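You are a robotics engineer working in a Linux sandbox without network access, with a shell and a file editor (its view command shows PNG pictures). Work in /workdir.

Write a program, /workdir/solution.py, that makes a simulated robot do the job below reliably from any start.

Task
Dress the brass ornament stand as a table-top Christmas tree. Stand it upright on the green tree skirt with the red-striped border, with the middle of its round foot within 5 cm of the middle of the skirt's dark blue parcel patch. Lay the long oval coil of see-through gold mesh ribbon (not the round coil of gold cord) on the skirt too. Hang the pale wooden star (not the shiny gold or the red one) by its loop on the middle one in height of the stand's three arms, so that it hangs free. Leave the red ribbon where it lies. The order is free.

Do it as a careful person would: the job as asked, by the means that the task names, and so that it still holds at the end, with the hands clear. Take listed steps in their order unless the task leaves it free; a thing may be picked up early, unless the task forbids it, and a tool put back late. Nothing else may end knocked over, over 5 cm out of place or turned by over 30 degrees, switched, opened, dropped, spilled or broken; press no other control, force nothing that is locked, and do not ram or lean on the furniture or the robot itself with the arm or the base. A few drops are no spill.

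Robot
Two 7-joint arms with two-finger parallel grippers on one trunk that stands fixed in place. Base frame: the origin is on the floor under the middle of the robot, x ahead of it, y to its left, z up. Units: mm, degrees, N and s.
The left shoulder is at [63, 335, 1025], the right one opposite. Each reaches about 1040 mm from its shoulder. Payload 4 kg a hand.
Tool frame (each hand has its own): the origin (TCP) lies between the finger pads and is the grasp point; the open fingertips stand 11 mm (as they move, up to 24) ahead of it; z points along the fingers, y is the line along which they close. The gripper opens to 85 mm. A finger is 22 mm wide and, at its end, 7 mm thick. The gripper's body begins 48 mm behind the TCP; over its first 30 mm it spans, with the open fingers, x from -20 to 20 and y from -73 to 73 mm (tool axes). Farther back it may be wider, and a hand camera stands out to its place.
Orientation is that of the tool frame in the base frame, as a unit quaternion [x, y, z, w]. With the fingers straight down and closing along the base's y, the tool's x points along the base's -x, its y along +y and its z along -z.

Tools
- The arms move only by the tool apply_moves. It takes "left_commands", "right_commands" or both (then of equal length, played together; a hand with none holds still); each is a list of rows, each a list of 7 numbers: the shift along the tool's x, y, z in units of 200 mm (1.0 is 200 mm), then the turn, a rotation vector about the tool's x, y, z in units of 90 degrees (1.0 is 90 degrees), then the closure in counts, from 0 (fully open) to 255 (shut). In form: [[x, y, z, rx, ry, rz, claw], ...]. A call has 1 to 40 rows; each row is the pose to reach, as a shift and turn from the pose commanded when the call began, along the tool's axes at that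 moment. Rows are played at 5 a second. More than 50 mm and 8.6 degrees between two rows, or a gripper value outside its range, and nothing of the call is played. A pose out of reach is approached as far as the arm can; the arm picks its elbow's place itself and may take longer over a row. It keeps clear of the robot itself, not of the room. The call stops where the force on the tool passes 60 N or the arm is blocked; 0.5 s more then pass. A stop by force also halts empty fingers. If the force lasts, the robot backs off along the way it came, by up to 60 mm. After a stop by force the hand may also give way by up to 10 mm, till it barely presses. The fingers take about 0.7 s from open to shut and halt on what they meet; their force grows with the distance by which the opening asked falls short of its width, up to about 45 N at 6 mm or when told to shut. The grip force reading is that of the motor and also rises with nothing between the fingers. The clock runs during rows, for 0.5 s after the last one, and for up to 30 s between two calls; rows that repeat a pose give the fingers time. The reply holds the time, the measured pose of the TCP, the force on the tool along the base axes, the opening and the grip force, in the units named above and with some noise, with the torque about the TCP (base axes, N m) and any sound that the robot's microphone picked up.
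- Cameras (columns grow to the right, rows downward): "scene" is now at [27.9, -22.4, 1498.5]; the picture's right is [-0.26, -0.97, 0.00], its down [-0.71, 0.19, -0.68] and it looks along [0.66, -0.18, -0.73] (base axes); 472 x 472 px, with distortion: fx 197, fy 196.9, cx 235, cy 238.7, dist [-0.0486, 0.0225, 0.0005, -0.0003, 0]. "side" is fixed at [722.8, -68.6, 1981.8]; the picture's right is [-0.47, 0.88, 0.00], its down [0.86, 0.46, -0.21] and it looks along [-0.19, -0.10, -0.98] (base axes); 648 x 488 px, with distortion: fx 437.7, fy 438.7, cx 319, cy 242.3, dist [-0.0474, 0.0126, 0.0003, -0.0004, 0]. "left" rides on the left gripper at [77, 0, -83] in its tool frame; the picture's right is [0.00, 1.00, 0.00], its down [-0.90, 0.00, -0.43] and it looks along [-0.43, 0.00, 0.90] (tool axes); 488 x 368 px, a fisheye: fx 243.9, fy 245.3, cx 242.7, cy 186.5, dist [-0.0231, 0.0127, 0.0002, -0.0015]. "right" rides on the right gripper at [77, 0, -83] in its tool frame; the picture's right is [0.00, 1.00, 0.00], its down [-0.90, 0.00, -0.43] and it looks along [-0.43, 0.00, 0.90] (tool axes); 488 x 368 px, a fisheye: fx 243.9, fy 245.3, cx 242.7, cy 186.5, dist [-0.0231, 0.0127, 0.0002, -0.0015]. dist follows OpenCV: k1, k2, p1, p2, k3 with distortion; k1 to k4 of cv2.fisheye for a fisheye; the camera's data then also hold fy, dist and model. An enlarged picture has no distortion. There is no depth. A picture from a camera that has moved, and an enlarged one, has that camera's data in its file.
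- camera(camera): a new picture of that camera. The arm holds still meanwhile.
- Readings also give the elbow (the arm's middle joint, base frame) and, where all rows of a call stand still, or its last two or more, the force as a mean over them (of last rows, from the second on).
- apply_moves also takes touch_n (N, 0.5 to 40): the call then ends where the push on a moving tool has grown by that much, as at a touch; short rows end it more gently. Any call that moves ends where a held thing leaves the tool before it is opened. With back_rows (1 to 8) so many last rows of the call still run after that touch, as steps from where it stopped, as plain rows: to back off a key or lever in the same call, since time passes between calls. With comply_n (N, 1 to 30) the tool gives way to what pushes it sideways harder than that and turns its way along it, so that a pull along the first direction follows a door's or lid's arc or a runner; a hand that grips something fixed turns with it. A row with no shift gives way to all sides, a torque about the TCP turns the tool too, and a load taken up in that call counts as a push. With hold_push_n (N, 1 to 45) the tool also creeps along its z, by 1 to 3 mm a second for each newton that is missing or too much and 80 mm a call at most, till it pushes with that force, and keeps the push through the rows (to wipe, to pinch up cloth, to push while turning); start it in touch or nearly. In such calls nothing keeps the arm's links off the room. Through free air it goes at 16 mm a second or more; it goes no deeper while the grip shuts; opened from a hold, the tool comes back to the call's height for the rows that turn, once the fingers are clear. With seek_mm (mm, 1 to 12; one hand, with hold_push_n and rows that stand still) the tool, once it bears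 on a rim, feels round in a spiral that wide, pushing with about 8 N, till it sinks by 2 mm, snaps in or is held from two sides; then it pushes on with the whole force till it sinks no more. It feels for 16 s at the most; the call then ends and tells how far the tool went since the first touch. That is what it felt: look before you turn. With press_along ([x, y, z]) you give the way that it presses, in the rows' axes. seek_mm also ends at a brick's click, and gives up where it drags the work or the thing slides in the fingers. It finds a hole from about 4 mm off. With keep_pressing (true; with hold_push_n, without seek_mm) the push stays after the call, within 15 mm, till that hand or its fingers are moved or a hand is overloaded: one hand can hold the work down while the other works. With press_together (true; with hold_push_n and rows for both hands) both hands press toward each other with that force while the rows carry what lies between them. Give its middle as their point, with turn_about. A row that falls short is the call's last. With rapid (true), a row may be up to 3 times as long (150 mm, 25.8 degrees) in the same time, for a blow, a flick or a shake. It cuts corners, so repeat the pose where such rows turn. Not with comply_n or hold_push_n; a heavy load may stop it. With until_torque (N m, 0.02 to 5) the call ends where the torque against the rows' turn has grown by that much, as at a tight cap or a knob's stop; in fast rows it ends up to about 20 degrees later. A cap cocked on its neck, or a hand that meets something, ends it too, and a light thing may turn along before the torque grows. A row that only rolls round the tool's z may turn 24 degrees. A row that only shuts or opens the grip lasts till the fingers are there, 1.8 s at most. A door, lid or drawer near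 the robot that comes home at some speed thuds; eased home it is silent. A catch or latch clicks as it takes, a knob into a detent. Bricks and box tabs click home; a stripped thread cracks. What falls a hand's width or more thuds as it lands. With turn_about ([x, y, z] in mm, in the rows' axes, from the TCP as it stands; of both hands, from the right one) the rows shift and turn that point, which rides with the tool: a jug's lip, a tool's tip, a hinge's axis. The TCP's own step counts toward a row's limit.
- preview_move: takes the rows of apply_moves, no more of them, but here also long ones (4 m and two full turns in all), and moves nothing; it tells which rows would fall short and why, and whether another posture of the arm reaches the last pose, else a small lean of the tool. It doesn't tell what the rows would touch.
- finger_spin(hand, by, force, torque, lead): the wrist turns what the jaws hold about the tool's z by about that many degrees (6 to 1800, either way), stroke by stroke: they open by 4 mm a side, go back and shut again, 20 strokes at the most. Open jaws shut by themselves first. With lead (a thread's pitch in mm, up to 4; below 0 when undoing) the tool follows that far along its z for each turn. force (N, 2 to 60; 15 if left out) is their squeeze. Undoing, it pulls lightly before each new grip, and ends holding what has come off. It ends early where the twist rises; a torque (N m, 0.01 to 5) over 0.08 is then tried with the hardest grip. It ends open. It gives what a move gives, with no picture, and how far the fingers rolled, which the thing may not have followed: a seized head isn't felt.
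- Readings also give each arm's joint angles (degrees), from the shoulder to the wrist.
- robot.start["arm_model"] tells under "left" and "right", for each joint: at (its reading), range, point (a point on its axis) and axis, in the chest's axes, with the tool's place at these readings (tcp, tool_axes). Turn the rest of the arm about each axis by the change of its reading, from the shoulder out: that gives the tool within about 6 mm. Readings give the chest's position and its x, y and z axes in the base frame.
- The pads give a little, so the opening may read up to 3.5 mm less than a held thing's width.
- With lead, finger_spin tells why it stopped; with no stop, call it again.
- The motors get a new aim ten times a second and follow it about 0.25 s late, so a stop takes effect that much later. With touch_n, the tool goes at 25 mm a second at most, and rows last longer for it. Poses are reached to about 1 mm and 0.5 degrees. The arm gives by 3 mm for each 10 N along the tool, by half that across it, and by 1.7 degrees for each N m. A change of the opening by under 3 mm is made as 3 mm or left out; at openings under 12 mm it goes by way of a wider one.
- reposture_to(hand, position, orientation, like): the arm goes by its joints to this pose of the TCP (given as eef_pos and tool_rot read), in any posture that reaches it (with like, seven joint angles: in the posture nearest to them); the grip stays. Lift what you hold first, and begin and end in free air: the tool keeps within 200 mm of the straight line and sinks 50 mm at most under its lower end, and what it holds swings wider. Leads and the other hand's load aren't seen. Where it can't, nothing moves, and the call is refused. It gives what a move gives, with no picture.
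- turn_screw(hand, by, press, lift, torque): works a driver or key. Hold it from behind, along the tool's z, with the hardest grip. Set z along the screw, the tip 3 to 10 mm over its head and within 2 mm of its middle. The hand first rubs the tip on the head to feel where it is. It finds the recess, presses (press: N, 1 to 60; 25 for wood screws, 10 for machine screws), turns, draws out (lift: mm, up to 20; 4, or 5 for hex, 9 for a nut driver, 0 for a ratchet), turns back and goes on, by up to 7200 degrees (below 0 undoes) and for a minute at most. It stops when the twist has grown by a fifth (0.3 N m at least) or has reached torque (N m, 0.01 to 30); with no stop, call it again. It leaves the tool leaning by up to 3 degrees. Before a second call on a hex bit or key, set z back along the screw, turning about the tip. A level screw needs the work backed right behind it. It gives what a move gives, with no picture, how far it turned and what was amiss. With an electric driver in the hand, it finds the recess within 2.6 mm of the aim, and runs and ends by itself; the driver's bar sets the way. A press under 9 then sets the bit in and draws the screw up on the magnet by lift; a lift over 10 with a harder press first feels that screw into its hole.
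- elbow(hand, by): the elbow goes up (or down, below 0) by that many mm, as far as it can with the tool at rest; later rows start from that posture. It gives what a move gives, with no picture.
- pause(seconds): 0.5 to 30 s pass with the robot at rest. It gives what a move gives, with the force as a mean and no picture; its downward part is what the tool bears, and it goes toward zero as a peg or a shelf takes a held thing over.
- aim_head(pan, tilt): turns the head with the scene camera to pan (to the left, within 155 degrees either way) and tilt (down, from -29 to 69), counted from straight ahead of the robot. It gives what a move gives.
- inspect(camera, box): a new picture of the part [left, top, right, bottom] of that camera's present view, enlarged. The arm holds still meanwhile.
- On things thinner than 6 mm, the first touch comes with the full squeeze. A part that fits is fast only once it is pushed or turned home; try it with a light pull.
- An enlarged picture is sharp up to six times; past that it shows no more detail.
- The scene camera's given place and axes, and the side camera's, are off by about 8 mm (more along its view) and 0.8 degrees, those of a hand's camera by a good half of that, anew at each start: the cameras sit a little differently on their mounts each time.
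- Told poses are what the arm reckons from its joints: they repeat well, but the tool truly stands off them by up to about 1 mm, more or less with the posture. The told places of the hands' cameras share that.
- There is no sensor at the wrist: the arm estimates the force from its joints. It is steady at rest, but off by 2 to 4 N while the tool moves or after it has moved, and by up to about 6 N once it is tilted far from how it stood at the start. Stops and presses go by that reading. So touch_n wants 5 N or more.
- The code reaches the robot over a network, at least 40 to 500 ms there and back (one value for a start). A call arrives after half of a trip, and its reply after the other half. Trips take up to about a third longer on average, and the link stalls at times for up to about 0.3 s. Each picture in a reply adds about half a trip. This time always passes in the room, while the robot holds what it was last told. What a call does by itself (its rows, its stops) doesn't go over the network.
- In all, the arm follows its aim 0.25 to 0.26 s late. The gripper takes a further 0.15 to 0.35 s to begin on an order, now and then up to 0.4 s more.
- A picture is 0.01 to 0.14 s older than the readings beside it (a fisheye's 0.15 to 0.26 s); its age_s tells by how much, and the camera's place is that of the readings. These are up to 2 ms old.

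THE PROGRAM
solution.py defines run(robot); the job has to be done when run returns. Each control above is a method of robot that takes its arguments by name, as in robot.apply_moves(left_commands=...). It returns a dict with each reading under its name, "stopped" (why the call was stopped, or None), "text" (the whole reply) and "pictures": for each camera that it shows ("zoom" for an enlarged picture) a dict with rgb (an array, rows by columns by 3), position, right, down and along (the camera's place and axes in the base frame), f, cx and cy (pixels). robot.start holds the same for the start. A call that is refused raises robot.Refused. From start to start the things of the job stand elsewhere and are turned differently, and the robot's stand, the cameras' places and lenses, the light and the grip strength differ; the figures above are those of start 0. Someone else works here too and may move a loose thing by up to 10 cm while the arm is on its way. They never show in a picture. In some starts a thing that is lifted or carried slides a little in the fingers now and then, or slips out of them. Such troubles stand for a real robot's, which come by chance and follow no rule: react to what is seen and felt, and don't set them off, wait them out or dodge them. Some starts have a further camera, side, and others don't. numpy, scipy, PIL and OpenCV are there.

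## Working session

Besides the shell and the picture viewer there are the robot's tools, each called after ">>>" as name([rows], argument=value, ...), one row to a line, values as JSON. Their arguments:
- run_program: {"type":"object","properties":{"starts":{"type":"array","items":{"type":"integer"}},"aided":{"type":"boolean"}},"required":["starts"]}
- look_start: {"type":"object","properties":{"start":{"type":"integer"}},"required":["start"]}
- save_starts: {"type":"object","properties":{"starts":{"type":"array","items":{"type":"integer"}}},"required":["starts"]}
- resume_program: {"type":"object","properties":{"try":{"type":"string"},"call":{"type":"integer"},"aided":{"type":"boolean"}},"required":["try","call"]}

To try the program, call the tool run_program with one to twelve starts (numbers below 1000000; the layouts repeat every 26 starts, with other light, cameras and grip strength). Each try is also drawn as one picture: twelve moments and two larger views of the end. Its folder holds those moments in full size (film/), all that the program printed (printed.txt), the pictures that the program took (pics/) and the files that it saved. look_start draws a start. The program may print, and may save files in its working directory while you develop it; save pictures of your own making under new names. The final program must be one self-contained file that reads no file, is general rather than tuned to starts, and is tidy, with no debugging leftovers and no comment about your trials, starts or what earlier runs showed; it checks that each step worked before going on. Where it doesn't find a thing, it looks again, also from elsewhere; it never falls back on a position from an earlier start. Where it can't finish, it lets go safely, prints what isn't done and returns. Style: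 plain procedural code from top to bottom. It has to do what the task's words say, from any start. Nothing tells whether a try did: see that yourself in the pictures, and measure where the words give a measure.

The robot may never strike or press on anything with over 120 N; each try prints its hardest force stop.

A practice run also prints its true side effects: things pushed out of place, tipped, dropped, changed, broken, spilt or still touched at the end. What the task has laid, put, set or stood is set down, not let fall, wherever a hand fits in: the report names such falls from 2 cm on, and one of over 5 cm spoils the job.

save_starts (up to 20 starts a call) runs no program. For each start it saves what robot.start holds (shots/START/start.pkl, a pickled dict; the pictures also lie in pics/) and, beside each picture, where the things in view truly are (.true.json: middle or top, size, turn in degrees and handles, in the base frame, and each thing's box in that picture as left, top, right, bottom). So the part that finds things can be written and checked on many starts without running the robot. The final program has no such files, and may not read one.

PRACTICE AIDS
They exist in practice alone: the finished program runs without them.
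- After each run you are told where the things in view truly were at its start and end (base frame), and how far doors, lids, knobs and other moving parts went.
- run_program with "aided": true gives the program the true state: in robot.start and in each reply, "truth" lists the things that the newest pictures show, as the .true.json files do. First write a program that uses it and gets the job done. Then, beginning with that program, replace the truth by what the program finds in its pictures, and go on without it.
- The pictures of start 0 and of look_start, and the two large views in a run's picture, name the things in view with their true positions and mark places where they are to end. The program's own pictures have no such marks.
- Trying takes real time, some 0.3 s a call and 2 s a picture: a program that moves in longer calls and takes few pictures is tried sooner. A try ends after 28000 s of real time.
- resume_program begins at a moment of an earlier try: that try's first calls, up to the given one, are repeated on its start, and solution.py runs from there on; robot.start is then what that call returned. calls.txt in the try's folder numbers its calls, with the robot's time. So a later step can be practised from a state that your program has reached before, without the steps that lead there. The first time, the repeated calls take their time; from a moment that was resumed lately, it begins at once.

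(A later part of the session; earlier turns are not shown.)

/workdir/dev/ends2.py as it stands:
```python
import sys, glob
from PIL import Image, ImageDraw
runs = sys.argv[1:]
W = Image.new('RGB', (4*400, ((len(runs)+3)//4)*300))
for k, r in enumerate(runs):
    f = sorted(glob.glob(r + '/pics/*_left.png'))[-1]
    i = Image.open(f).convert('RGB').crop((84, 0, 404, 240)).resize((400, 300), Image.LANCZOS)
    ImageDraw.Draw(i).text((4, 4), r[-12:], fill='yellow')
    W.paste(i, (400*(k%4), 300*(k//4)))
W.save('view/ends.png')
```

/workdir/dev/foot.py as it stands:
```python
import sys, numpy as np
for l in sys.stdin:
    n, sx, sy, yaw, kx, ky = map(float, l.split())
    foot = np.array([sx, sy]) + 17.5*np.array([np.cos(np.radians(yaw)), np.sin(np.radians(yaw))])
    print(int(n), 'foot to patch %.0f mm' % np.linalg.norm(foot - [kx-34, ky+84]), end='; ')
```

>>> run_program(starts=[167,168,169,170,171,172,173,174,175,176,177,178])

```text
start 167: the program ran to its end; ended at 350 s after 200 calls; force stops 0; side effects: none; picture: runs/044_start167/film.png
truly, at the start (base frame, mm): brass ornament stand middle [511.0, -528.0, 952.0], turned -155.0 degrees; tree skirt middle [776.0, -34.0, 766.0], its own corners [[629.0, -186.0, 771.0], [630.0, -185.0, 776.0], [629.0, -186.0, 762.0], [629.0, -186.0, 767.0]], 26% lying open; gold wired mesh ribbon middle [758.0, 282.0, 792.0], its own corners [[619.0, 275.0, 760.0], [619.0, 275.0, 823.0], [781.0, 342.0, 823.0], [781.0, 342.0, 760.0]], 14% lying open; wooden star ornament middle [480.0, -203.0, 764.0], turned -180.0 degrees; middle arm of the stand top [548.0, -580.0, 1022.0], turned 50.0 degrees
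truly, at the end (base frame, mm): brass ornament stand middle [761.0, 51.0, 962.0], turned 149.0 degrees; tree skirt middle [776.0, -34.0, 766.0], its own corners [[629.0, -186.0, 771.0], [630.0, -185.0, 776.0], [629.0, -186.0, 762.0], [629.0, -186.0, 767.0]], 26% lying open; gold wired mesh ribbon middle [597.0, 18.0, 807.0], its own corners [[643.0, -113.0, 774.0], [652.0, -110.0, 837.0], [519.0, 12.0, 841.0], [520.0, 12.0, 778.0]], 16% lying open; wooden star ornament middle [738.0, -9.0, 978.0], turned -6.0 degrees; middle arm of the stand top [739.0, -10.0, 1032.0], turned -6.0 degrees; gold cord garland middle [564.0, 548.0, 765.0]; red ribbon middle [696.0, 381.0, 762.0], its own corners [[925.0, 413.0, 767.0], [925.0, 350.0, 767.0], [463.0, 350.0, 762.0], [463.0, 412.0, 762.0]], 38% lying open
truly, parts that move: right back drawer slides from 0 (shut) to 320 (open) mm: 0 at the start, 0 to 0 on the way, 0 at the end; middle back drawer slides from 0 (shut) to 320 (open) mm: 0 at the start, 0 to 0 on the way, 0 at the end

start 168: the program ran to its end; ended at 334 s after 170 calls; force stops 0; side effects: none; picture: runs/044_start168/film.png
truly, at the start (base frame, mm): brass ornament stand middle [569.0, -385.0, 952.0], turned 129.0 degrees; tree skirt middle [726.0, 65.0, 766.0], its own corners [[579.0, -86.0, 771.0], [580.0, -86.0, 776.0], [579.0, -86.0, 762.0], [579.0, -86.0, 767.0]], 26% lying open; gold wired mesh ribbon middle [708.0, 381.0, 792.0], its own corners [[570.0, 375.0, 760.0], [570.0, 375.0, 823.0], [731.0, 442.0, 823.0], [731.0, 442.0, 760.0]], 14% lying open; wooden star ornament middle [430.0, -103.0, 764.0], turned 180.0 degrees; middle arm of the stand top [527.0, -434.0, 1022.0], turned -26.0 degrees
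truly, at the end (base frame, mm): brass ornament stand middle [726.0, 156.0, 962.0], turned 144.0 degrees; tree skirt middle [726.0, 65.0, 766.0], its own corners [[579.0, -86.0, 771.0], [580.0, -86.0, 776.0], [579.0, -86.0, 762.0], [579.0, -86.0, 767.0]], 26% lying open; gold wired mesh ribbon middle [574.0, 111.0, 805.0], its own corners [[626.0, -19.0, 771.0], [626.0, -19.0, 834.0], [505.0, 109.0, 840.0], [506.0, 111.0, 777.0]], 15% lying open; wooden star ornament middle [700.0, 99.0, 978.0], turned -13.0 degrees; middle arm of the stand top [699.0, 98.0, 1032.0], turned -11.0 degrees; gold cord garland middle [514.0, 647.0, 765.0]; red ribbon middle [646.0, 481.0, 762.0], its own corners [[875.0, 512.0, 767.0], [875.0, 449.0, 767.0], [413.0, 449.0, 762.0], [413.0, 512.0, 762.0]], 38% lying open
truly, parts that move: right back drawer slides from 0 (shut) to 320 (open) mm: 0 at the start, 0 to 0 on the way, 0 at the end; middle back drawer slides from 0 (shut) to 320 (open) mm: 0 at the start, 0 to 0 on the way, 0 at the end

start 169: the program ran to its end; ended at 392 s after 227 calls; force stops 0; side effects: none; picture: runs/044_start169/film.png
truly, at the start (base frame, mm): brass ornament stand middle [791.0, -424.0, 952.0], turned -66.0 degrees; tree skirt middle [776.0, 15.0, 766.0], its own corners [[629.0, -136.0, 771.0], [630.0, -136.0, 776.0], [629.0, -136.0, 762.0], [629.0, -136.0, 767.0]], 26% lying open; gold wired mesh ribbon middle [758.0, 331.0, 792.0], its own corners [[620.0, 325.0, 760.0], [620.0, 325.0, 823.0], [781.0, 392.0, 823.0], [781.0, 392.0, 760.0]], 14% lying open; wooden star ornament middle [480.0, -153.0, 764.0], turned 180.0 degrees; middle arm of the stand top [843.0, -387.0, 1022.0], turned 139.0 degrees
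truly, at the end (base frame, mm): brass ornament stand middle [765.0, 102.0, 962.0], turned 139.0 degrees; tree skirt middle [776.0, 15.0, 766.0], its own corners [[629.0, -136.0, 771.0], [630.0, -136.0, 776.0], [629.0, -136.0, 762.0], [629.0, -136.0, 767.0]], 26% lying open; gold wired mesh ribbon middle [609.0, 66.0, 806.0], its own corners [[668.0, -63.0, 771.0], [669.0, -63.0, 834.0], [531.0, 60.0, 841.0], [534.0, 62.0, 778.0]], 15% lying open; wooden star ornament middle [733.0, 49.0, 978.0], turned -15.0 degrees; middle arm of the stand top [732.0, 46.0, 1032.0], turned -16.0 degrees; gold cord garland middle [564.0, 597.0, 765.0]; red ribbon middle [696.0, 431.0, 762.0], its own corners [[925.0, 462.0, 767.0], [925.0, 399.0, 767.0], [463.0, 399.0, 762.0], [463.0, 462.0, 762.0]], 38% lying open
truly, parts that move: right back drawer slides from 0 (shut) to 320 (open) mm: 0 at the start, 0 to 0 on the way, 0 at the end; middle back drawer slides from 0 (shut) to 320 (open) mm: 0 at the start, 0 to 0 on the way, 0 at the end

start 170: the program ran to its end; ended at 346 s after 176 calls; force stops 0; side effects: none; picture: runs/044_start170/film.png
truly, at the start (base frame, mm): brass ornament stand middle [556.0, -444.0, 952.0], turned 68.0 degrees; tree skirt middle [676.0, 65.0, 766.0], its own corners [[529.0, -86.0, 771.0], [530.0, -86.0, 776.0], [529.0, -86.0, 762.0], [529.0, -86.0, 767.0]], 26% lying open; gold wired mesh ribbon middle [658.0, 381.0, 792.0], its own corners [[520.0, 375.0, 760.0], [520.0, 375.0, 823.0], [681.0, 442.0, 823.0], [681.0, 442.0, 760.0]], 14% lying open; wooden star ornament middle [380.0, -103.0, 764.0], turned 180.0 degrees; middle arm of the stand top [493.0, -432.0, 1022.0], turned -87.0 degrees
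truly, at the end (base frame, mm): brass ornament stand middle [669.0, 149.0, 962.0], turned 146.0 degrees; tree skirt middle [676.0, 65.0, 766.0], its own corners [[529.0, -86.0, 771.0], [530.0, -86.0, 776.0], [529.0, -86.0, 762.0], [529.0, -86.0, 767.0]], 26% lying open; gold wired mesh ribbon middle [519.0, 94.0, 806.0], its own corners [[585.0, -30.0, 771.0], [586.0, -30.0, 834.0], [446.0, 79.0, 841.0], [441.0, 78.0, 778.0]], 17% lying open; wooden star ornament middle [643.0, 90.0, 978.0], turned -8.0 degrees; middle arm of the stand top [643.0, 90.0, 1032.0], turned -9.0 degrees; gold cord garland middle [464.0, 647.0, 765.0]; red ribbon middle [596.0, 481.0, 762.0], its own corners [[825.0, 512.0, 767.0], [825.0, 449.0, 767.0], [363.0, 449.0, 762.0], [363.0, 512.0, 762.0]], 38% lying open; pine cone ornament middle [375.0, 830.0, 810.0], turned -90.0 degrees; pine cone ornament middle [450.0, 830.0, 810.0], turned -90.0 degrees; banded green bauble middle [668.0, 575.0, 798.0], turned -135.0 degrees; silver bell ornament middle [525.0, 830.0, 806.0], turned -90.0 degrees; matte green bauble middle [668.0, 646.0, 798.0], turned -135.0 degrees
truly, parts that move: right back drawer slides from 0 (shut) to 320 (open) mm: 0 at the start, 0 to 0 on the way, 0 at the end; middle back drawer slides from 0 (shut) to 320 (open) mm: 0 at the start, 0 to 0 on the way, 0 at the end

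start 171: the program ran to its end; ended at 345 s after 174 calls; force stops 0; side effects: none; picture: runs/044_start171/film.png
truly, at the start (base frame, mm): brass ornament stand middle [617.0, -411.0, 952.0], turned 24.0 degrees; tree skirt middle [676.0, 16.0, 766.0], its own corners [[529.0, -136.0, 771.0], [530.0, -135.0, 776.0], [529.0, -136.0, 762.0], [529.0, -136.0, 767.0]], 26% lying open; gold wired mesh ribbon middle [658.0, 332.0, 792.0], its own corners [[519.0, 325.0, 760.0], [519.0, 325.0, 823.0], [681.0, 392.0, 823.0], [681.0, 392.0, 760.0]], 14% lying open; wooden star ornament middle [380.0, -153.0, 764.0], turned -180.0 degrees; middle arm of the stand top [580.0, -358.0, 1022.0], turned -131.0 degrees
truly, at the end (base frame, mm): brass ornament stand middle [667.0, 101.0, 962.0], turned 145.0 degrees; tree skirt middle [676.0, 16.0, 766.0], its own corners [[529.0, -136.0, 771.0], [530.0, -135.0, 776.0], [529.0, -136.0, 762.0], [529.0, -136.0, 767.0]], 26% lying open; gold wired mesh ribbon middle [521.0, 39.0, 806.0], its own corners [[591.0, -84.0, 771.0], [591.0, -84.0, 834.0], [449.0, 24.0, 841.0], [443.0, 23.0, 778.0]], 16% lying open; wooden star ornament middle [641.0, 42.0, 978.0], turned -11.0 degrees; middle arm of the stand top [641.0, 42.0, 1032.0], turned -10.0 degrees; gold cord garland middle [464.0, 598.0, 765.0]; red ribbon middle [596.0, 431.0, 762.0], its own corners [[825.0, 462.0, 767.0], [825.0, 399.0, 767.0], [363.0, 400.0, 762.0], [363.0, 462.0, 762.0]], 38% lying open; pine cone ornament middle [375.0, 780.0, 810.0], turned -90.0 degrees; pine cone ornament middle [450.0, 780.0, 810.0], turned -90.0 degrees; banded green bauble middle [668.0, 525.0, 798.0], turned -135.0 degrees; silver bell ornament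 middle [525.0, 780.0, 806.0], turned -90.0 degrees; matte green bauble middle [668.0, 596.0, 798.0], turned -135.0 degrees
truly, parts that move: right back drawer slides from 0 (shut) to 320 (open) mm: 0 at the start, 0 to 0 on the way, 0 at the end; middle back drawer slides from 0 (shut) to 320 (open) mm: 0 at the start, 0 to 0 on the way, 0 at the end

start 172: the program ran to its end; ended at 380 s after 212 calls; force stops 0; side effects: none; picture: runs/044_start172/film.png
truly, at the start (base frame, mm): brass ornament stand middle [640.0, -380.0, 952.0], turned -106.0 degrees; tree skirt middle [676.0, 15.0, 766.0], its own corners [[529.0, -136.0, 771.0], [530.0, -136.0, 776.0], [529.0, -136.0, 762.0], [529.0, -136.0, 767.0]], 26% lying open; gold wired mesh ribbon middle [658.0, 331.0, 792.0], its own corners [[520.0, 325.0, 760.0], [520.0, 325.0, 823.0], [681.0, 392.0, 823.0], [681.0, 392.0, 760.0]], 14% lying open; wooden star ornament middle [380.0, -153.0, 764.0], turned 180.0 degrees; middle arm of the stand top [704.0, -386.0, 1022.0], turned 99.0 degrees
truly, at the end (base frame, mm): brass ornament stand middle [670.0, 102.0, 962.0], turned 146.0 degrees; tree skirt middle [676.0, 15.0, 766.0], its own corners [[529.0, -136.0, 771.0], [530.0, -136.0, 776.0], [529.0, -136.0, 762.0], [529.0, -136.0, 767.0]], 26% lying open; gold wired mesh ribbon middle [519.0, 44.0, 806.0], its own corners [[589.0, -79.0, 771.0], [589.0, -79.0, 834.0], [439.0, 30.0, 841.0], [436.0, 30.0, 778.0]], 16% lying open; wooden star ornament middle [645.0, 44.0, 978.0], turned -7.0 degrees; middle arm of the stand top [645.0, 42.0, 1032.0], turned -9.0 degrees; gold cord garland middle [464.0, 597.0, 765.0]; red ribbon middle [596.0, 431.0, 762.0], its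 own corners [[825.0, 462.0, 767.0], [825.0, 399.0, 767.0], [363.0, 399.0, 762.0], [363.0, 462.0, 762.0]], 38% lying open; pine cone ornament middle [375.0, 780.0, 810.0], turned -90.0 degrees; pine cone ornament middle [450.0, 780.0, 810.0], turned -90.0 degrees; banded green bauble middle [668.0, 525.0, 798.0], turned -135.0 degrees; silver bell ornament middle [525.0, 780.0, 806.0], turned -90.0 degrees; matte green bauble middle [668.0, 596.0, 798.0], turned -135.0 degrees
truly, parts that move: right back drawer slides from 0 (shut) to 320 (open) mm: 0 at the start, 0 to 0 on the way, 0 at the end; middle back drawer slides from 0 (shut) to 320 (open) mm: 0 at the start, 0 to 0 on the way, 0 at the end

start 173: the program ran to its end; ended at 357 s after 203 calls; force stops 0; side effects: none; picture: runs/044_start173/film.png
truly, at the start (base frame, mm): brass ornament stand middle [729.0, -311.0, 952.0], turned -127.0 degrees; tree skirt middle [776.0, 65.0, 766.0], its own corners [[629.0, -86.0, 771.0], [630.0, -86.0, 776.0], [629.0, -86.0, 762.0], [629.0, -86.0, 767.0]], 26% lying open; gold wired mesh ribbon middle [758.0, 381.0, 792.0], its own corners [[620.0, 375.0, 760.0], [620.0, 375.0, 823.0], [781.0, 442.0, 823.0], [781.0, 442.0, 760.0]], 14% lying open; wooden star ornament middle [480.0, -103.0, 764.0], turned 180.0 degrees; middle arm of the stand top [787.0, -340.0, 1022.0], turned 78.0 degrees
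truly, at the end (base frame, mm): brass ornament stand middle [769.0, 146.0, 962.0], turned 150.0 degrees; tree skirt middle [776.0, 65.0, 766.0], its own corners [[629.0, -86.0, 771.0], [630.0, -86.0, 776.0], [629.0, -86.0, 762.0], [629.0, -86.0, 767.0]], 26% lying open; gold wired mesh ribbon middle [611.0, 106.0, 806.0], its own corners [[672.0, -22.0, 772.0], [674.0, -22.0, 835.0], [533.0, 100.0, 841.0], [533.0, 101.0, 778.0]], 16% lying open; wooden star ornament middle [747.0, 86.0, 978.0], turned -5.0 degrees; middle arm of the stand top [747.0, 85.0, 1032.0], turned -5.0 degrees; gold cord garland middle [564.0, 647.0, 765.0]; red ribbon middle [696.0, 481.0, 762.0], its own corners [[925.0, 512.0, 767.0], [925.0, 449.0, 767.0], [463.0, 449.0, 762.0], [463.0, 512.0, 762.0]], 38% lying open
truly, parts that move: right back drawer slides from 0 (shut) to 320 (open) mm: 0 at the start, 0 to 0 on the way, 0 at the end; middle back drawer slides from 0 (shut) to 320 (open) mm: 0 at the start, 0 to 0 on the way, 0 at the end

start 174: the program ran to its end; ended at 371 s after 175 calls; force stops 0; side effects: none; picture: runs/044_start174/film.png
truly, at the start (base frame, mm): brass ornament stand middle [577.0, -382.0, 952.0], turned 80.0 degrees; tree skirt middle [676.0, -35.0, 766.0], its own corners [[529.0, -186.0, 771.0], [530.0, -186.0, 776.0], [529.0, -186.0, 762.0], [529.0, -186.0, 767.0]], 26% lying open; gold wired mesh ribbon middle [658.0, 281.0, 792.0], its own corners [[520.0, 275.0, 760.0], [520.0, 275.0, 823.0], [681.0, 342.0, 823.0], [681.0, 342.0, 760.0]], 14% lying open; wooden star ornament middle [380.0, -203.0, 764.0], turned 180.0 degrees; middle arm of the stand top [512.0, -384.0, 1022.0], turned -75.0 degrees
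truly, at the end (base frame, mm): brass ornament stand middle [670.0, 48.0, 962.0], turned 145.0 degrees; tree skirt middle [676.0, -35.0, 766.0], its own corners [[529.0, -186.0, 771.0], [530.0, -186.0, 776.0], [529.0, -186.0, 762.0], [529.0, -186.0, 767.0]], 26% lying open; gold wired mesh ribbon middle [508.0, 17.0, 806.0], its own corners [[566.0, -111.0, 771.0], [567.0, -111.0, 834.0], [426.0, 11.0, 841.0], [429.0, 13.0, 778.0]], 15% lying open; wooden star ornament middle [643.0, -10.0, 978.0], turned -10.0 degrees; middle arm of the stand top [643.0, -10.0, 1032.0], turned -10.0 degrees; gold cord garland middle [464.0, 547.0, 765.0]; red ribbon middle [596.0, 381.0, 762.0], its own corners [[825.0, 412.0, 767.0], [825.0, 349.0, 767.0], [363.0, 349.0, 762.0], [363.0, 412.0, 762.0]], 38% lying open; pine cone ornament middle [375.0, 730.0, 810.0], turned -90.0 degrees; pine cone ornament middle [450.0, 730.0, 810.0], turned -90.0 degrees; banded green bauble middle [668.0, 475.0, 798.0], turned -135.0 degrees; matte green bauble middle [668.0, 546.0, 798.0], turned -135.0 degrees; silver bell ornament middle [525.0, 730.0, 806.0], turned -90.0 degrees; shiny green bauble middle [668.0, 616.0, 798.0], turned -135.0 degrees; gold bell ornament middle [600.0, 730.0, 806.0], turned -90.0 degrees; banded silver bauble middle [739.0, 475.0, 798.0], turned -135.0 degrees; matte silver bauble middle [739.0, 546.0, 798.0], turned -135.0 degrees
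truly, parts that move: right back drawer slides from 0 (shut) to 320 (open) mm: 0 at the start, 0 to 0 on the way, 0 at the end; middle back drawer slides from 0 (shut) to 320 (open) mm: 0 at the start, 0 to 0 on the way, 0 at the end

start 175: the program ran to its end; ended at 320 s after 184 calls; force stops 0; side effects: none; picture: runs/044_start175/film.png
truly, at the start (base frame, mm): brass ornament stand middle [559.0, -397.0, 952.0], turned 34.0 degrees; tree skirt middle [776.0, 65.0, 766.0], its own corners [[629.0, -86.0, 771.0], [630.0, -86.0, 776.0], [629.0, -86.0, 762.0], [629.0, -86.0, 767.0]], 26% lying open; gold wired mesh ribbon middle [758.0, 381.0, 792.0], its own corners [[620.0, 375.0, 760.0], [620.0, 375.0, 823.0], [781.0, 442.0, 823.0], [781.0, 442.0, 760.0]], 14% lying open; wooden star ornament middle [480.0, -103.0, 764.0], turned 180.0 degrees; middle arm of the stand top [514.0, -351.0, 1022.0], turned -121.0 degrees
truly, at the end (base frame, mm): brass ornament stand middle [770.0, 151.0, 962.0], turned 145.0 degrees; tree skirt middle [776.0, 65.0, 766.0], its own corners [[629.0, -86.0, 771.0], [630.0, -86.0, 776.0], [629.0, -86.0, 762.0], [629.0, -86.0, 767.0]], 26% lying open; gold wired mesh ribbon middle [612.0, 112.0, 806.0], its own corners [[671.0, -17.0, 771.0], [672.0, -16.0, 834.0], [533.0, 105.0, 841.0], [535.0, 106.0, 778.0]], 15% lying open; wooden star ornament middle [743.0, 90.0, 978.0], turned -11.0 degrees; middle arm of the stand top [743.0, 92.0, 1032.0], turned -10.0 degrees; gold cord garland middle [564.0, 647.0, 765.0]; red ribbon middle [696.0, 481.0, 762.0], its own corners [[925.0, 512.0, 767.0], [925.0, 449.0, 767.0], [463.0, 449.0, 762.0], [463.0, 512.0, 762.0]], 38% lying open
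truly, parts that move: right back drawer slides from 0 (shut) to 320 (open) mm: 0 at the start, 0 to 0 on the way, 0 at the end; middle back drawer slides from 0 (shut) to 320 (open) mm: 0 at the start, 0 to 0 on the way, 0 at the end

start 176: the program ran to its end; ended at 315 s after 166 calls; force stops 0; side effects: none; picture: runs/044_start176/film.png
truly, at the start (base frame, mm): brass ornament stand middle [798.0, -410.0, 952.0], turned 59.0 degrees; tree skirt middle [776.0, 65.0, 766.0], its own corners [[629.0, -86.0, 771.0], [630.0, -86.0, 776.0], [629.0, -86.0, 762.0], [629.0, -86.0, 767.0]], 26% lying open; gold wired mesh ribbon middle [758.0, 381.0, 792.0], its own corners [[620.0, 375.0, 760.0], [620.0, 375.0, 823.0], [781.0, 442.0, 823.0], [781.0, 442.0, 760.0]], 14% lying open; wooden star ornament middle [480.0, -103.0, 764.0], turned 180.0 degrees; middle arm of the stand top [737.0, -388.0, 1022.0], turned -96.0 degrees
truly, at the end (base frame, mm): brass ornament stand middle [771.0, 150.0, 962.0], turned 141.0 degrees; tree skirt middle [776.0, 65.0, 766.0], its own corners [[629.0, -86.0, 771.0], [630.0, -86.0, 776.0], [629.0, -86.0, 762.0], [629.0, -86.0, 767.0]], 26% lying open; gold wired mesh ribbon middle [615.0, 110.0, 806.0], its own corners [[674.0, -18.0, 771.0], [674.0, -18.0, 834.0], [538.0, 105.0, 841.0], [539.0, 106.0, 778.0]], 15% lying open; wooden star ornament middle [740.0, 93.0, 978.0], turned -14.0 degrees; middle arm of the stand top [740.0, 93.0, 1032.0], turned -14.0 degrees; gold cord garland middle [564.0, 647.0, 765.0]; red ribbon middle [696.0, 481.0, 762.0], its own corners [[925.0, 512.0, 767.0], [925.0, 449.0, 767.0], [463.0, 449.0, 762.0], [463.0, 512.0, 762.0]], 38% lying open
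truly, parts that move: right back drawer slides from 0 (shut) to 320 (open) mm: 0 at the start, 0 to 0 on the way, 0 at the end; middle back drawer slides from 0 (shut) to 320 (open) mm: 0 at the start, 0 to 0 on the way, 0 at the end

start 177: the program ran to its end; ended at 317 s after 186 calls; force stops 0; side effects: none; picture: runs/044_start177/film.png
truly, at the start (base frame, mm): brass ornament stand middle [580.0, -595.0, 952.0], turned 79.0 degrees; tree skirt middle [726.0, -35.0, 766.0], its own corners [[579.0, -186.0, 771.0], [580.0, -186.0, 776.0], [579.0, -186.0, 762.0], [579.0, -186.0, 767.0]], 26% lying open; gold wired mesh ribbon middle [708.0, 281.0, 792.0], its own corners [[570.0, 275.0, 760.0], [570.0, 275.0, 823.0], [731.0, 342.0, 823.0], [731.0, 342.0, 760.0]], 14% lying open; wooden star ornament middle [430.0, -203.0, 764.0], turned 180.0 degrees; middle arm of the stand top [515.0, -596.0, 1022.0], turned -76.0 degrees
truly, at the end (base frame, mm): brass ornament stand middle [716.0, 48.0, 962.0], turned 142.0 degrees; tree skirt middle [726.0, -35.0, 766.0], its own corners [[579.0, -186.0, 771.0], [580.0, -186.0, 776.0], [579.0, -186.0, 762.0], [579.0, -186.0, 767.0]], 26% lying open; gold wired mesh ribbon middle [559.0, 14.0, 806.0], its own corners [[619.0, -116.0, 771.0], [620.0, -115.0, 834.0], [481.0, 8.0, 841.0], [482.0, 9.0, 778.0]], 16% lying open; wooden star ornament middle [688.0, -6.0, 978.0], turned -13.0 degrees; middle arm of the stand top [687.0, -9.0, 1032.0], turned -13.0 degrees; gold cord garland middle [514.0, 547.0, 765.0]; pine cone ornament middle [425.0, 730.0, 810.0], turned -90.0 degrees; red ribbon middle [646.0, 381.0, 762.0], its own corners [[875.0, 412.0, 767.0], [875.0, 349.0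, 767.0], [413.0, 349.0, 762.0], [413.0, 412.0, 762.0]], 38% lying open; pine cone ornament middle [500.0, 730.0, 810.0], turned -90.0 degrees; banded green bauble middle [718.0, 475.0, 798.0], turned -135.0 degrees; silver bell ornament middle [575.0, 730.0, 806.0], turned -90.0 degrees; matte green bauble middle [718.0, 546.0, 798.0], turned -135.0 degrees
truly, parts that move: right back drawer slides from 0 (shut) to 320 (open) mm: 0 at the start, 0 to 0 on the way, 0 at the end; middle back drawer slides from 0 (shut) to 320 (open) mm: 0 at the start, 0 to 0 on the way, 0 at the end

start 178: the program ran to its end; ended at 327 s after 171 calls; force stops 0; side effects: none; picture: runs/044_start178/film.png
truly, at the start (base frame, mm): brass ornament stand middle [471.0, -336.0, 952.0], turned 3.0 degrees; tree skirt middle [726.0, 15.0, 766.0], its own corners [[579.0, -136.0, 771.0], [580.0, -136.0, 776.0], [579.0, -136.0, 762.0], [579.0, -136.0, 767.0]], 26% lying open; gold wired mesh ribbon middle [708.0, 331.0, 792.0], its own corners [[570.0, 325.0, 760.0], [570.0, 325.0, 823.0], [731.0, 392.0, 823.0], [731.0, 392.0, 760.0]], 14% lying open; wooden star ornament middle [430.0, -153.0, 764.0], turned 180.0 degrees; middle arm of the stand top [456.0, -274.0, 1022.0], turned -152.0 degrees
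truly, at the end (base frame, mm): brass ornament stand middle [724.0, 96.0, 962.0], turned 145.0 degrees; tree skirt middle [726.0, 15.0, 766.0], its own corners [[579.0, -136.0, 771.0], [580.0, -136.0, 776.0], [579.0, -136.0, 762.0], [579.0, -136.0, 767.0]], 26% lying open; gold wired mesh ribbon middle [559.0, 58.0, 806.0], its own corners [[599.0, -76.0, 775.0], [606.0, -74.0, 838.0], [487.0, 54.0, 841.0], [489.0, 55.0, 778.0]], 15% lying open; wooden star ornament middle [698.0, 36.0, 978.0], turned -10.0 degrees; middle arm of the stand top [698.0, 36.0, 1032.0], turned -10.0 degrees; gold cord garland middle [514.0, 597.0, 765.0]; red ribbon middle [646.0, 431.0, 762.0], its own corners [[875.0, 462.0, 767.0], [875.0, 399.0, 767.0], [413.0, 399.0, 762.0], [413.0, 462.0, 762.0]], 38% lying open
truly, parts that move: right back drawer slides from 0 (shut) to 320 (open) mm: 0 at the start, 0 to 0 on the way, 0 at the end; middle back drawer slides from 0 (shut) to 320 (open) mm: 0 at the start, 0 to 0 on the way, 0 at the end
```

```bash
cd /workdir && python3 dev/steps.py runs/044_*; python3 dev/foot.py <<'E'
167 761 51 149 776 -34
168 726 156 144 726 65
169 765 102 139 776 15
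170 669 149 146 676 65
171 667 101 145 676 16
172 670 102 146 676 15
173 769 146 150 776 65
174 670 48 145 676 -35
175 770 151 145 776 65
176 771 150 141 776 65
177 716 48 142 726 -35
178 724 96 145 726 15
E
python3 dev/ends2.py runs/044_*
cat > dev/sags.py <<'E'
"""Slides of the stand's pole in a clean-build try: jumps in the right hand's height cannot be read, so count extra looks."""
E
rm dev/sags.py
```

```text
044_start167 stand carries 1 star picks 1 RLLRRggw23Rr3ph4L3R3hL 
044_start168 stand carries 1 star picks 1 RLLRRggw18r4ph4L3RRL 
044_start169 stand carries 3 star picks 1 RLLRRggw18rggw5Rggw4Rrrph4L3RRL 
044_start170 stand carries 1 star picks 1 RLLRRggw19Rrrph4L3RRL 
044_start171 stand carries 1 star picks 1 RLLRRggw17r3ph4L3RRL 
044_start172 stand carries 2 star picks 1 RLLRRggw17Rggw5Rr3ph4L3RRrL 
044_start173 stand carries 2 star picks 1 RLLRRggw16Rggw4Rr3ph4L4RRLL 
044_start174 stand carries 1 star picks 1 RLLRRggw15Rr3ph4L3RRL 
044_start175 stand carries 1 star picks 1 RLLRRggw21Rrrph4L3RRhL 
044_start176 stand carries 1 star picks 1 RLLRRggw18Rrrph4L3RRL 
044_start177 stand carries 1 star picks 1 RLLRRggw21r4ph4L3RRL 
044_start178 stand carries 1 star picks 1 RLLRRggw17r3ph4L3RRrL 
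167 foot to patch 11 mm; 168 foot to patch 26 mm; 169 foot to patch 17 mm; 170 foot to patch 16 mm; 171 foot to patch 15 mm; 172 foot to patch 19 mm; 173 foot to patch 13 mm; 174 foot to patch 16 mm; 175 foot to patch 18 mm; 176 foot to patch 20 mm; 177 foot to patch 14 mm; 178 foot to patch 19 mm; 
```

View /workdir/view/ends.png

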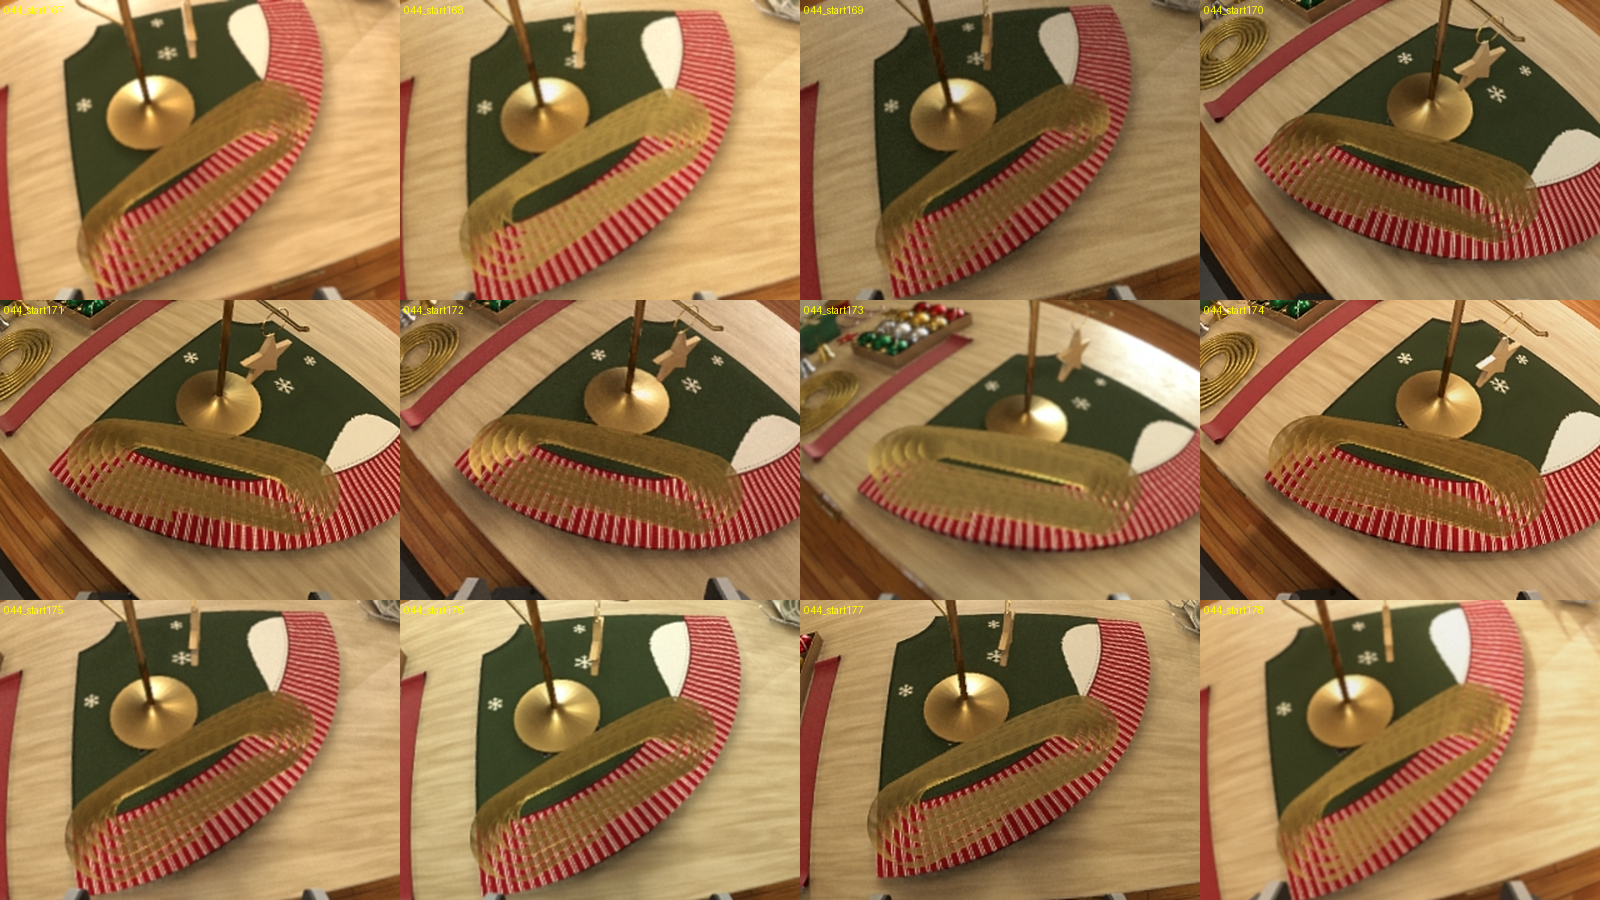

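>>> run_program(starts=[179,180,181,182,183,184,185])

```text
start 179: the program ran to its end; ended at 383 s after 212 calls; force stops 0; side effects: none; picture: runs/045_start179/film.png
truly, at the start (base frame, mm): brass ornament stand middle [575.0, -451.0, 952.0], turned -46.0 degrees; tree skirt middle [726.0, 65.0, 766.0], its own corners [[579.0, -86.0, 771.0], [580.0, -86.0, 776.0], [579.0, -86.0, 762.0], [579.0, -86.0, 767.0]], 26% lying open; gold wired mesh ribbon middle [708.0, 381.0, 792.0], its own corners [[570.0, 375.0, 760.0], [570.0, 375.0, 823.0], [731.0, 442.0, 823.0], [731.0, 442.0, 760.0]], 14% lying open; wooden star ornament middle [430.0, -103.0, 764.0], turned 180.0 degrees; middle arm of the stand top [612.0, -398.0, 1022.0], turned 159.0 degrees
truly, at the end (base frame, mm): brass ornament stand middle [721.0, 153.0, 962.0], turned 142.0 degrees; tree skirt middle [726.0, 65.0, 766.0], its own corners [[579.0, -86.0, 771.0], [580.0, -86.0, 776.0], [579.0, -86.0, 762.0], [579.0, -86.0, 767.0]], 26% lying open; gold wired mesh ribbon middle [574.0, 97.0, 805.0], its own corners [[643.0, -27.0, 771.0], [643.0, -27.0, 834.0], [501.0, 82.0, 841.0], [499.0, 82.0, 778.0]], 16% lying open; wooden star ornament middle [692.0, 95.0, 978.0], turned -14.0 degrees; middle arm of the stand top [692.0, 96.0, 1032.0], turned -13.0 degrees; gold cord garland middle [514.0, 647.0, 765.0]; red ribbon middle [646.0, 481.0, 762.0], its own corners [[875.0, 512.0, 767.0], [875.0, 449.0, 767.0], [413.0, 449.0, 762.0], [413.0, 512.0, 762.0]], 38% lying open
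truly, parts that move: right back drawer slides from 0 (shut) to 320 (open) mm: 0 at the start, 0 to 0 on the way, 0 at the end; middle back drawer slides from 0 (shut) to 320 (open) mm: 0 at the start, 0 to 0 on the way, 0 at the end

start 180: the program ran to its end; ended at 289 s after 165 calls; force stops 0; side effects: none; picture: runs/045_start180/film.png
truly, at the start (base frame, mm): brass ornament stand middle [733.0, -442.0, 952.0], turned 159.0 degrees; tree skirt middle [726.0, 16.0, 766.0], its own corners [[579.0, -136.0, 771.0], [580.0, -135.0, 776.0], [579.0, -136.0, 762.0], [579.0, -136.0, 767.0]], 26% lying open; gold wired mesh ribbon middle [708.0, 332.0, 792.0], its own corners [[569.0, 325.0, 760.0], [569.0, 325.0, 823.0], [731.0, 392.0, 823.0], [731.0, 392.0, 760.0]], 14% lying open; wooden star ornament middle [430.0, -153.0, 764.0], turned -180.0 degrees; middle arm of the stand top [722.0, -506.0, 1022.0], turned 4.0 degrees
truly, at the end (base frame, mm): brass ornament stand middle [725.0, 102.0, 962.0], turned 141.0 degrees; tree skirt middle [726.0, 16.0, 766.0], its own corners [[579.0, -136.0, 771.0], [580.0, -135.0, 776.0], [579.0, -136.0, 762.0], [579.0, -136.0, 767.0]], 26% lying open; gold wired mesh ribbon middle [570.0, 59.0, 805.0], its own corners [[627.0, -69.0, 771.0], [627.0, -69.0, 834.0], [490.0, 51.0, 841.0], [491.0, 52.0, 778.0]], 16% lying open; wooden star ornament middle [694.0, 45.0, 978.0], turned -16.0 degrees; middle arm of the stand top [694.0, 45.0, 1032.0], turned -14.0 degrees; gold cord garland middle [514.0, 598.0, 765.0]; red ribbon middle [646.0, 431.0, 762.0], its own corners [[875.0, 462.0, 767.0], [875.0, 399.0, 767.0], [413.0, 400.0, 762.0], [413.0, 462.0, 762.0]], 38% lying open
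truly, parts that move: right back drawer slides from 0 (shut) to 320 (open) mm: 0 at the start, 0 to 0 on the way, 0 at the end; middle back drawer slides from 0 (shut) to 320 (open) mm: 0 at the start, 0 to 0 on the way, 0 at the end

start 181: the program ran to its end; ended at 379 s after 177 calls; force stops 0; side effects: none; picture: runs/045_start181/film.png
truly, at the start (base frame, mm): brass ornament stand middle [503.0, -530.0, 952.0], turned 5.0 degrees; tree skirt middle [726.0, 16.0, 766.0], its own corners [[579.0, -136.0, 771.0], [580.0, -135.0, 776.0], [579.0, -136.0, 762.0], [579.0, -136.0, 767.0]], 26% lying open; gold wired mesh ribbon middle [708.0, 332.0, 792.0], its own corners [[569.0, 325.0, 760.0], [569.0, 325.0, 823.0], [731.0, 392.0, 823.0], [731.0, 392.0, 760.0]], 14% lying open; wooden star ornament middle [430.0, -153.0, 764.0], turned -180.0 degrees; middle arm of the stand top [485.0, -468.0, 1022.0], turned -150.0 degrees
truly, at the end (base frame, mm): brass ornament stand middle [719.0, 97.0, 962.0], turned 142.0 degrees; tree skirt middle [726.0, 16.0, 766.0], its own corners [[579.0, -136.0, 771.0], [580.0, -135.0, 776.0], [579.0, -136.0, 762.0], [579.0, -136.0, 767.0]], 26% lying open; gold wired mesh ribbon middle [562.0, 56.0, 806.0], its own corners [[620.0, -73.0, 772.0], [623.0, -72.0, 835.0], [484.0, 49.0, 841.0], [484.0, 50.0, 778.0]], 15% lying open; wooden star ornament middle [689.0, 39.0, 978.0], turned -14.0 degrees; middle arm of the stand top [689.0, 39.0, 1032.0], turned -13.0 degrees; gold cord garland middle [514.0, 598.0, 765.0]; red ribbon middle [646.0, 431.0, 762.0], its own corners [[875.0, 463.0, 767.0], [875.0, 400.0, 767.0], [413.0, 400.0, 762.0], [413.0, 462.0, 762.0]], 38% lying open
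truly, parts that move: right back drawer slides from 0 (shut) to 320 (open) mm: 0 at the start, 0 to 0 on the way, 0 at the end; middle back drawer slides from 0 (shut) to 320 (open) mm: 0 at the start, 0 to 0 on the way, 0 at the end

start 182: the program ran to its end; ended at 393 s after 212 calls; force stops 0; side effects: none; picture: runs/045_start182/film.png
truly, at the start (base frame, mm): brass ornament stand middle [489.0, -442.0, 952.0], turned -144.0 degrees; tree skirt middle [726.0, 65.0, 766.0], its own corners [[579.0, -86.0, 771.0], [580.0, -86.0, 776.0], [579.0, -86.0, 762.0], [579.0, -86.0, 767.0]], 26% lying open; gold wired mesh ribbon middle [708.0, 381.0, 792.0], its own corners [[570.0, 375.0, 760.0], [570.0, 375.0, 823.0], [731.0, 442.0, 823.0], [731.0, 442.0, 760.0]], 14% lying open; wooden star ornament middle [430.0, -103.0, 764.0], turned 180.0 degrees; middle arm of the stand top [536.0, -486.0, 1022.0], turned 61.0 degrees
truly, at the end (base frame, mm): brass ornament stand middle [725.0, 152.0, 962.0], turned 144.0 degrees; tree skirt middle [726.0, 65.0, 766.0], its own corners [[579.0, -86.0, 771.0], [580.0, -86.0, 776.0], [579.0, -86.0, 762.0], [579.0, -86.0, 767.0]], 26% lying open; gold wired mesh ribbon middle [577.0, 96.0, 805.0], its own corners [[641.0, -29.0, 771.0], [641.0, -29.0, 834.0], [506.0, 82.0, 841.0], [506.0, 83.0, 778.0]], 16% lying open; wooden star ornament middle [699.0, 96.0, 978.0], turned -11.0 degrees; middle arm of the stand top [698.0, 93.0, 1032.0], turned -11.0 degrees; gold cord garland middle [514.0, 647.0, 765.0]; red ribbon middle [646.0, 481.0, 762.0], its own corners [[875.0, 512.0, 767.0], [875.0, 449.0, 767.0], [413.0, 449.0, 762.0], [413.0, 512.0, 762.0]], 38% lying open
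truly, parts that move: right back drawer slides from 0 (shut) to 320 (open) mm: 0 at the start, 0 to 0 on the way, 0 at the end; middle back drawer slides from 0 (shut) to 320 (open) mm: 0 at the start, 0 to 0 on the way, 0 at the end

start 183: the program ran to its end; ended at 410 s after 218 calls; force stops 0; side effects: none; picture: runs/045_start183/film.png
truly, at the start (base frame, mm): brass ornament stand middle [462.0, -524.0, 952.0], turned -170.0 degrees; tree skirt middle [726.0, -35.0, 766.0], its own corners [[579.0, -186.0, 771.0], [580.0, -186.0, 776.0], [579.0, -186.0, 762.0], [579.0, -186.0, 767.0]], 26% lying open; gold wired mesh ribbon middle [708.0, 281.0, 792.0], its own corners [[570.0, 275.0, 760.0], [570.0, 275.0, 823.0], [731.0, 342.0, 823.0], [731.0, 342.0, 760.0]], 14% lying open; wooden star ornament middle [430.0, -203.0, 764.0], turned 180.0 degrees; middle arm of the stand top [485.0, -584.0, 1022.0], turned 35.0 degrees
truly, at the end (base frame, mm): brass ornament stand middle [721.0, 46.0, 962.0], turned 143.0 degrees; tree skirt middle [726.0, -35.0, 766.0], its own corners [[579.0, -186.0, 771.0], [580.0, -186.0, 776.0], [579.0, -186.0, 762.0], [579.0, -186.0, 767.0]], 26% lying open; gold wired mesh ribbon middle [562.0, 12.0, 806.0], its own corners [[622.0, -117.0, 771.0], [623.0, -117.0, 834.0], [482.0, 6.0, 841.0], [484.0, 7.0, 778.0]], 15% lying open; wooden star ornament middle [693.0, -13.0, 978.0], turned -13.0 degrees; middle arm of the stand top [693.0, -13.0, 1032.0], turned -12.0 degrees; gold cord garland middle [514.0, 547.0, 765.0]; red ribbon middle [646.0, 381.0, 762.0], its own corners [[875.0, 412.0, 767.0], [875.0, 349.0, 767.0], [413.0, 349.0, 762.0], [413.0, 412.0, 762.0]], 38% lying open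; pine cone ornament middle [425.0, 730.0, 810.0], turned -90.0 degrees; pine cone ornament middle [500.0, 730.0, 810.0], turned -90.0 degrees; banded green bauble middle [718.0, 475.0, 798.0], turned -135.0 degrees; silver bell ornament middle [575.0, 730.0, 806.0], turned -90.0 degrees; matte green bauble middle [718.0, 546.0, 798.0], turned -135.0 degrees
truly, parts that move: right back drawer slides from 0 (shut) to 320 (open) mm: 0 at the start, 0 to 0 on the way, 0 at the end; middle back drawer slides from 0 (shut) to 320 (open) mm: 0 at the start, 0 to 0 on the way, 0 at the end

start 184: the program ran to its end; ended at 396 s after 216 calls; force stops 0; side effects: none; picture: runs/045_start184/film.png
truly, at the start (base frame, mm): brass ornament stand middle [541.0, -463.0, 952.0], turned -89.0 degrees; tree skirt middle [776.0, -35.0, 766.0], its own corners [[629.0, -186.0, 771.0], [630.0, -186.0, 776.0], [629.0, -186.0, 762.0], [629.0, -186.0, 767.0]], 26% lying open; gold wired mesh ribbon middle [758.0, 281.0, 792.0], its own corners [[620.0, 275.0, 760.0], [620.0, 275.0, 823.0], [781.0, 342.0, 823.0], [781.0, 342.0, 760.0]], 14% lying open; wooden star ornament middle [480.0, -203.0, 764.0], turned 180.0 degrees; middle arm of the stand top [604.0, -450.0, 1022.0], turned 116.0 degrees
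truly, at the end (base frame, mm): brass ornament stand middle [773.0, 43.0, 962.0], turned 141.0 degrees; tree skirt middle [776.0, -35.0, 766.0], its own corners [[629.0, -186.0, 771.0], [630.0, -186.0, 776.0], [629.0, -186.0, 762.0], [629.0, -186.0, 767.0]], 26% lying open; gold wired mesh ribbon middle [614.0, 12.0, 806.0], its own corners [[675.0, -117.0, 771.0], [675.0, -117.0, 834.0], [534.0, 5.0, 841.0], [536.0, 6.0, 778.0]], 15% lying open; wooden star ornament middle [743.0, -13.0, 978.0], turned -14.0 degrees; middle arm of the stand top [743.0, -14.0, 1032.0], turned -14.0 degrees; gold cord garland middle [564.0, 547.0, 765.0]; red ribbon middle [696.0, 381.0, 762.0], its own corners [[925.0, 412.0, 767.0], [925.0, 349.0, 767.0], [463.0, 349.0, 762.0], [463.0, 412.0, 762.0]], 38% lying open
truly, parts that move: right back drawer slides from 0 (shut) to 320 (open) mm: 0 at the start, 0 to 0 on the way, 0 at the end; middle back drawer slides from 0 (shut) to 320 (open) mm: 0 at the start, 0 to 0 on the way, 0 at the end

start 185: the program ran to its end; ended at 327 s after 170 calls; force stops 0; side effects: none; picture: runs/045_start185/film.png
truly, at the start (base frame, mm): brass ornament stand middle [580.0, -359.0, 952.0], turned 32.0 degrees; tree skirt middle [676.0, 65.0, 766.0], its own corners [[529.0, -86.0, 771.0], [530.0, -86.0, 776.0], [529.0, -86.0, 762.0], [529.0, -86.0, 767.0]], 26% lying open; gold wired mesh ribbon middle [658.0, 381.0, 792.0], its own corners [[520.0, 375.0, 760.0], [520.0, 375.0, 823.0], [681.0, 442.0, 823.0], [681.0, 442.0, 760.0]], 14% lying open; wooden star ornament middle [380.0, -103.0, 764.0], turned 180.0 degrees; middle arm of the stand top [536.0, -312.0, 1022.0], turned -123.0 degrees
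truly, at the end (base frame, mm): brass ornament stand middle [672.0, 146.0, 962.0], turned 145.0 degrees; tree skirt middle [676.0, 65.0, 766.0], its own corners [[529.0, -86.0, 771.0], [530.0, -86.0, 776.0], [529.0, -86.0, 762.0], [529.0, -86.0, 767.0]], 26% lying open; gold wired mesh ribbon middle [520.0, 102.0, 806.0], its own corners [[589.0, -21.0, 771.0], [589.0, -21.0, 834.0], [441.0, 91.0, 841.0], [442.0, 93.0, 778.0]], 16% lying open; wooden star ornament middle [645.0, 86.0, 978.0], turned -11.0 degrees; middle arm of the stand top [645.0, 87.0, 1032.0], turned -10.0 degrees; gold cord garland middle [464.0, 647.0, 765.0]; red ribbon middle [596.0, 481.0, 762.0], its own corners [[825.0, 512.0, 767.0], [825.0, 449.0, 767.0], [363.0, 449.0, 762.0], [363.0, 512.0, 762.0]], 38% lying open; pine cone ornament middle [375.0, 830.0, 810.0], turned -90.0 degrees; pine cone ornament middle [450.0, 830.0, 810.0], turned -90.0 degrees; banded green bauble middle [668.0, 575.0, 798.0], turned -135.0 degrees; matte green bauble middle [668.0, 646.0, 798.0], turned -135.0 degrees; silver bell ornament middle [525.0, 830.0, 806.0], turned -90.0 degrees
truly, parts that move: right back drawer slides from 0 (shut) to 320 (open) mm: 0 at the start, 0 to 0 on the way, 0 at the end; middle back drawer slides from 0 (shut) to 320 (open) mm: 0 at the start, 0 to 0 on the way, 0 at the end
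```

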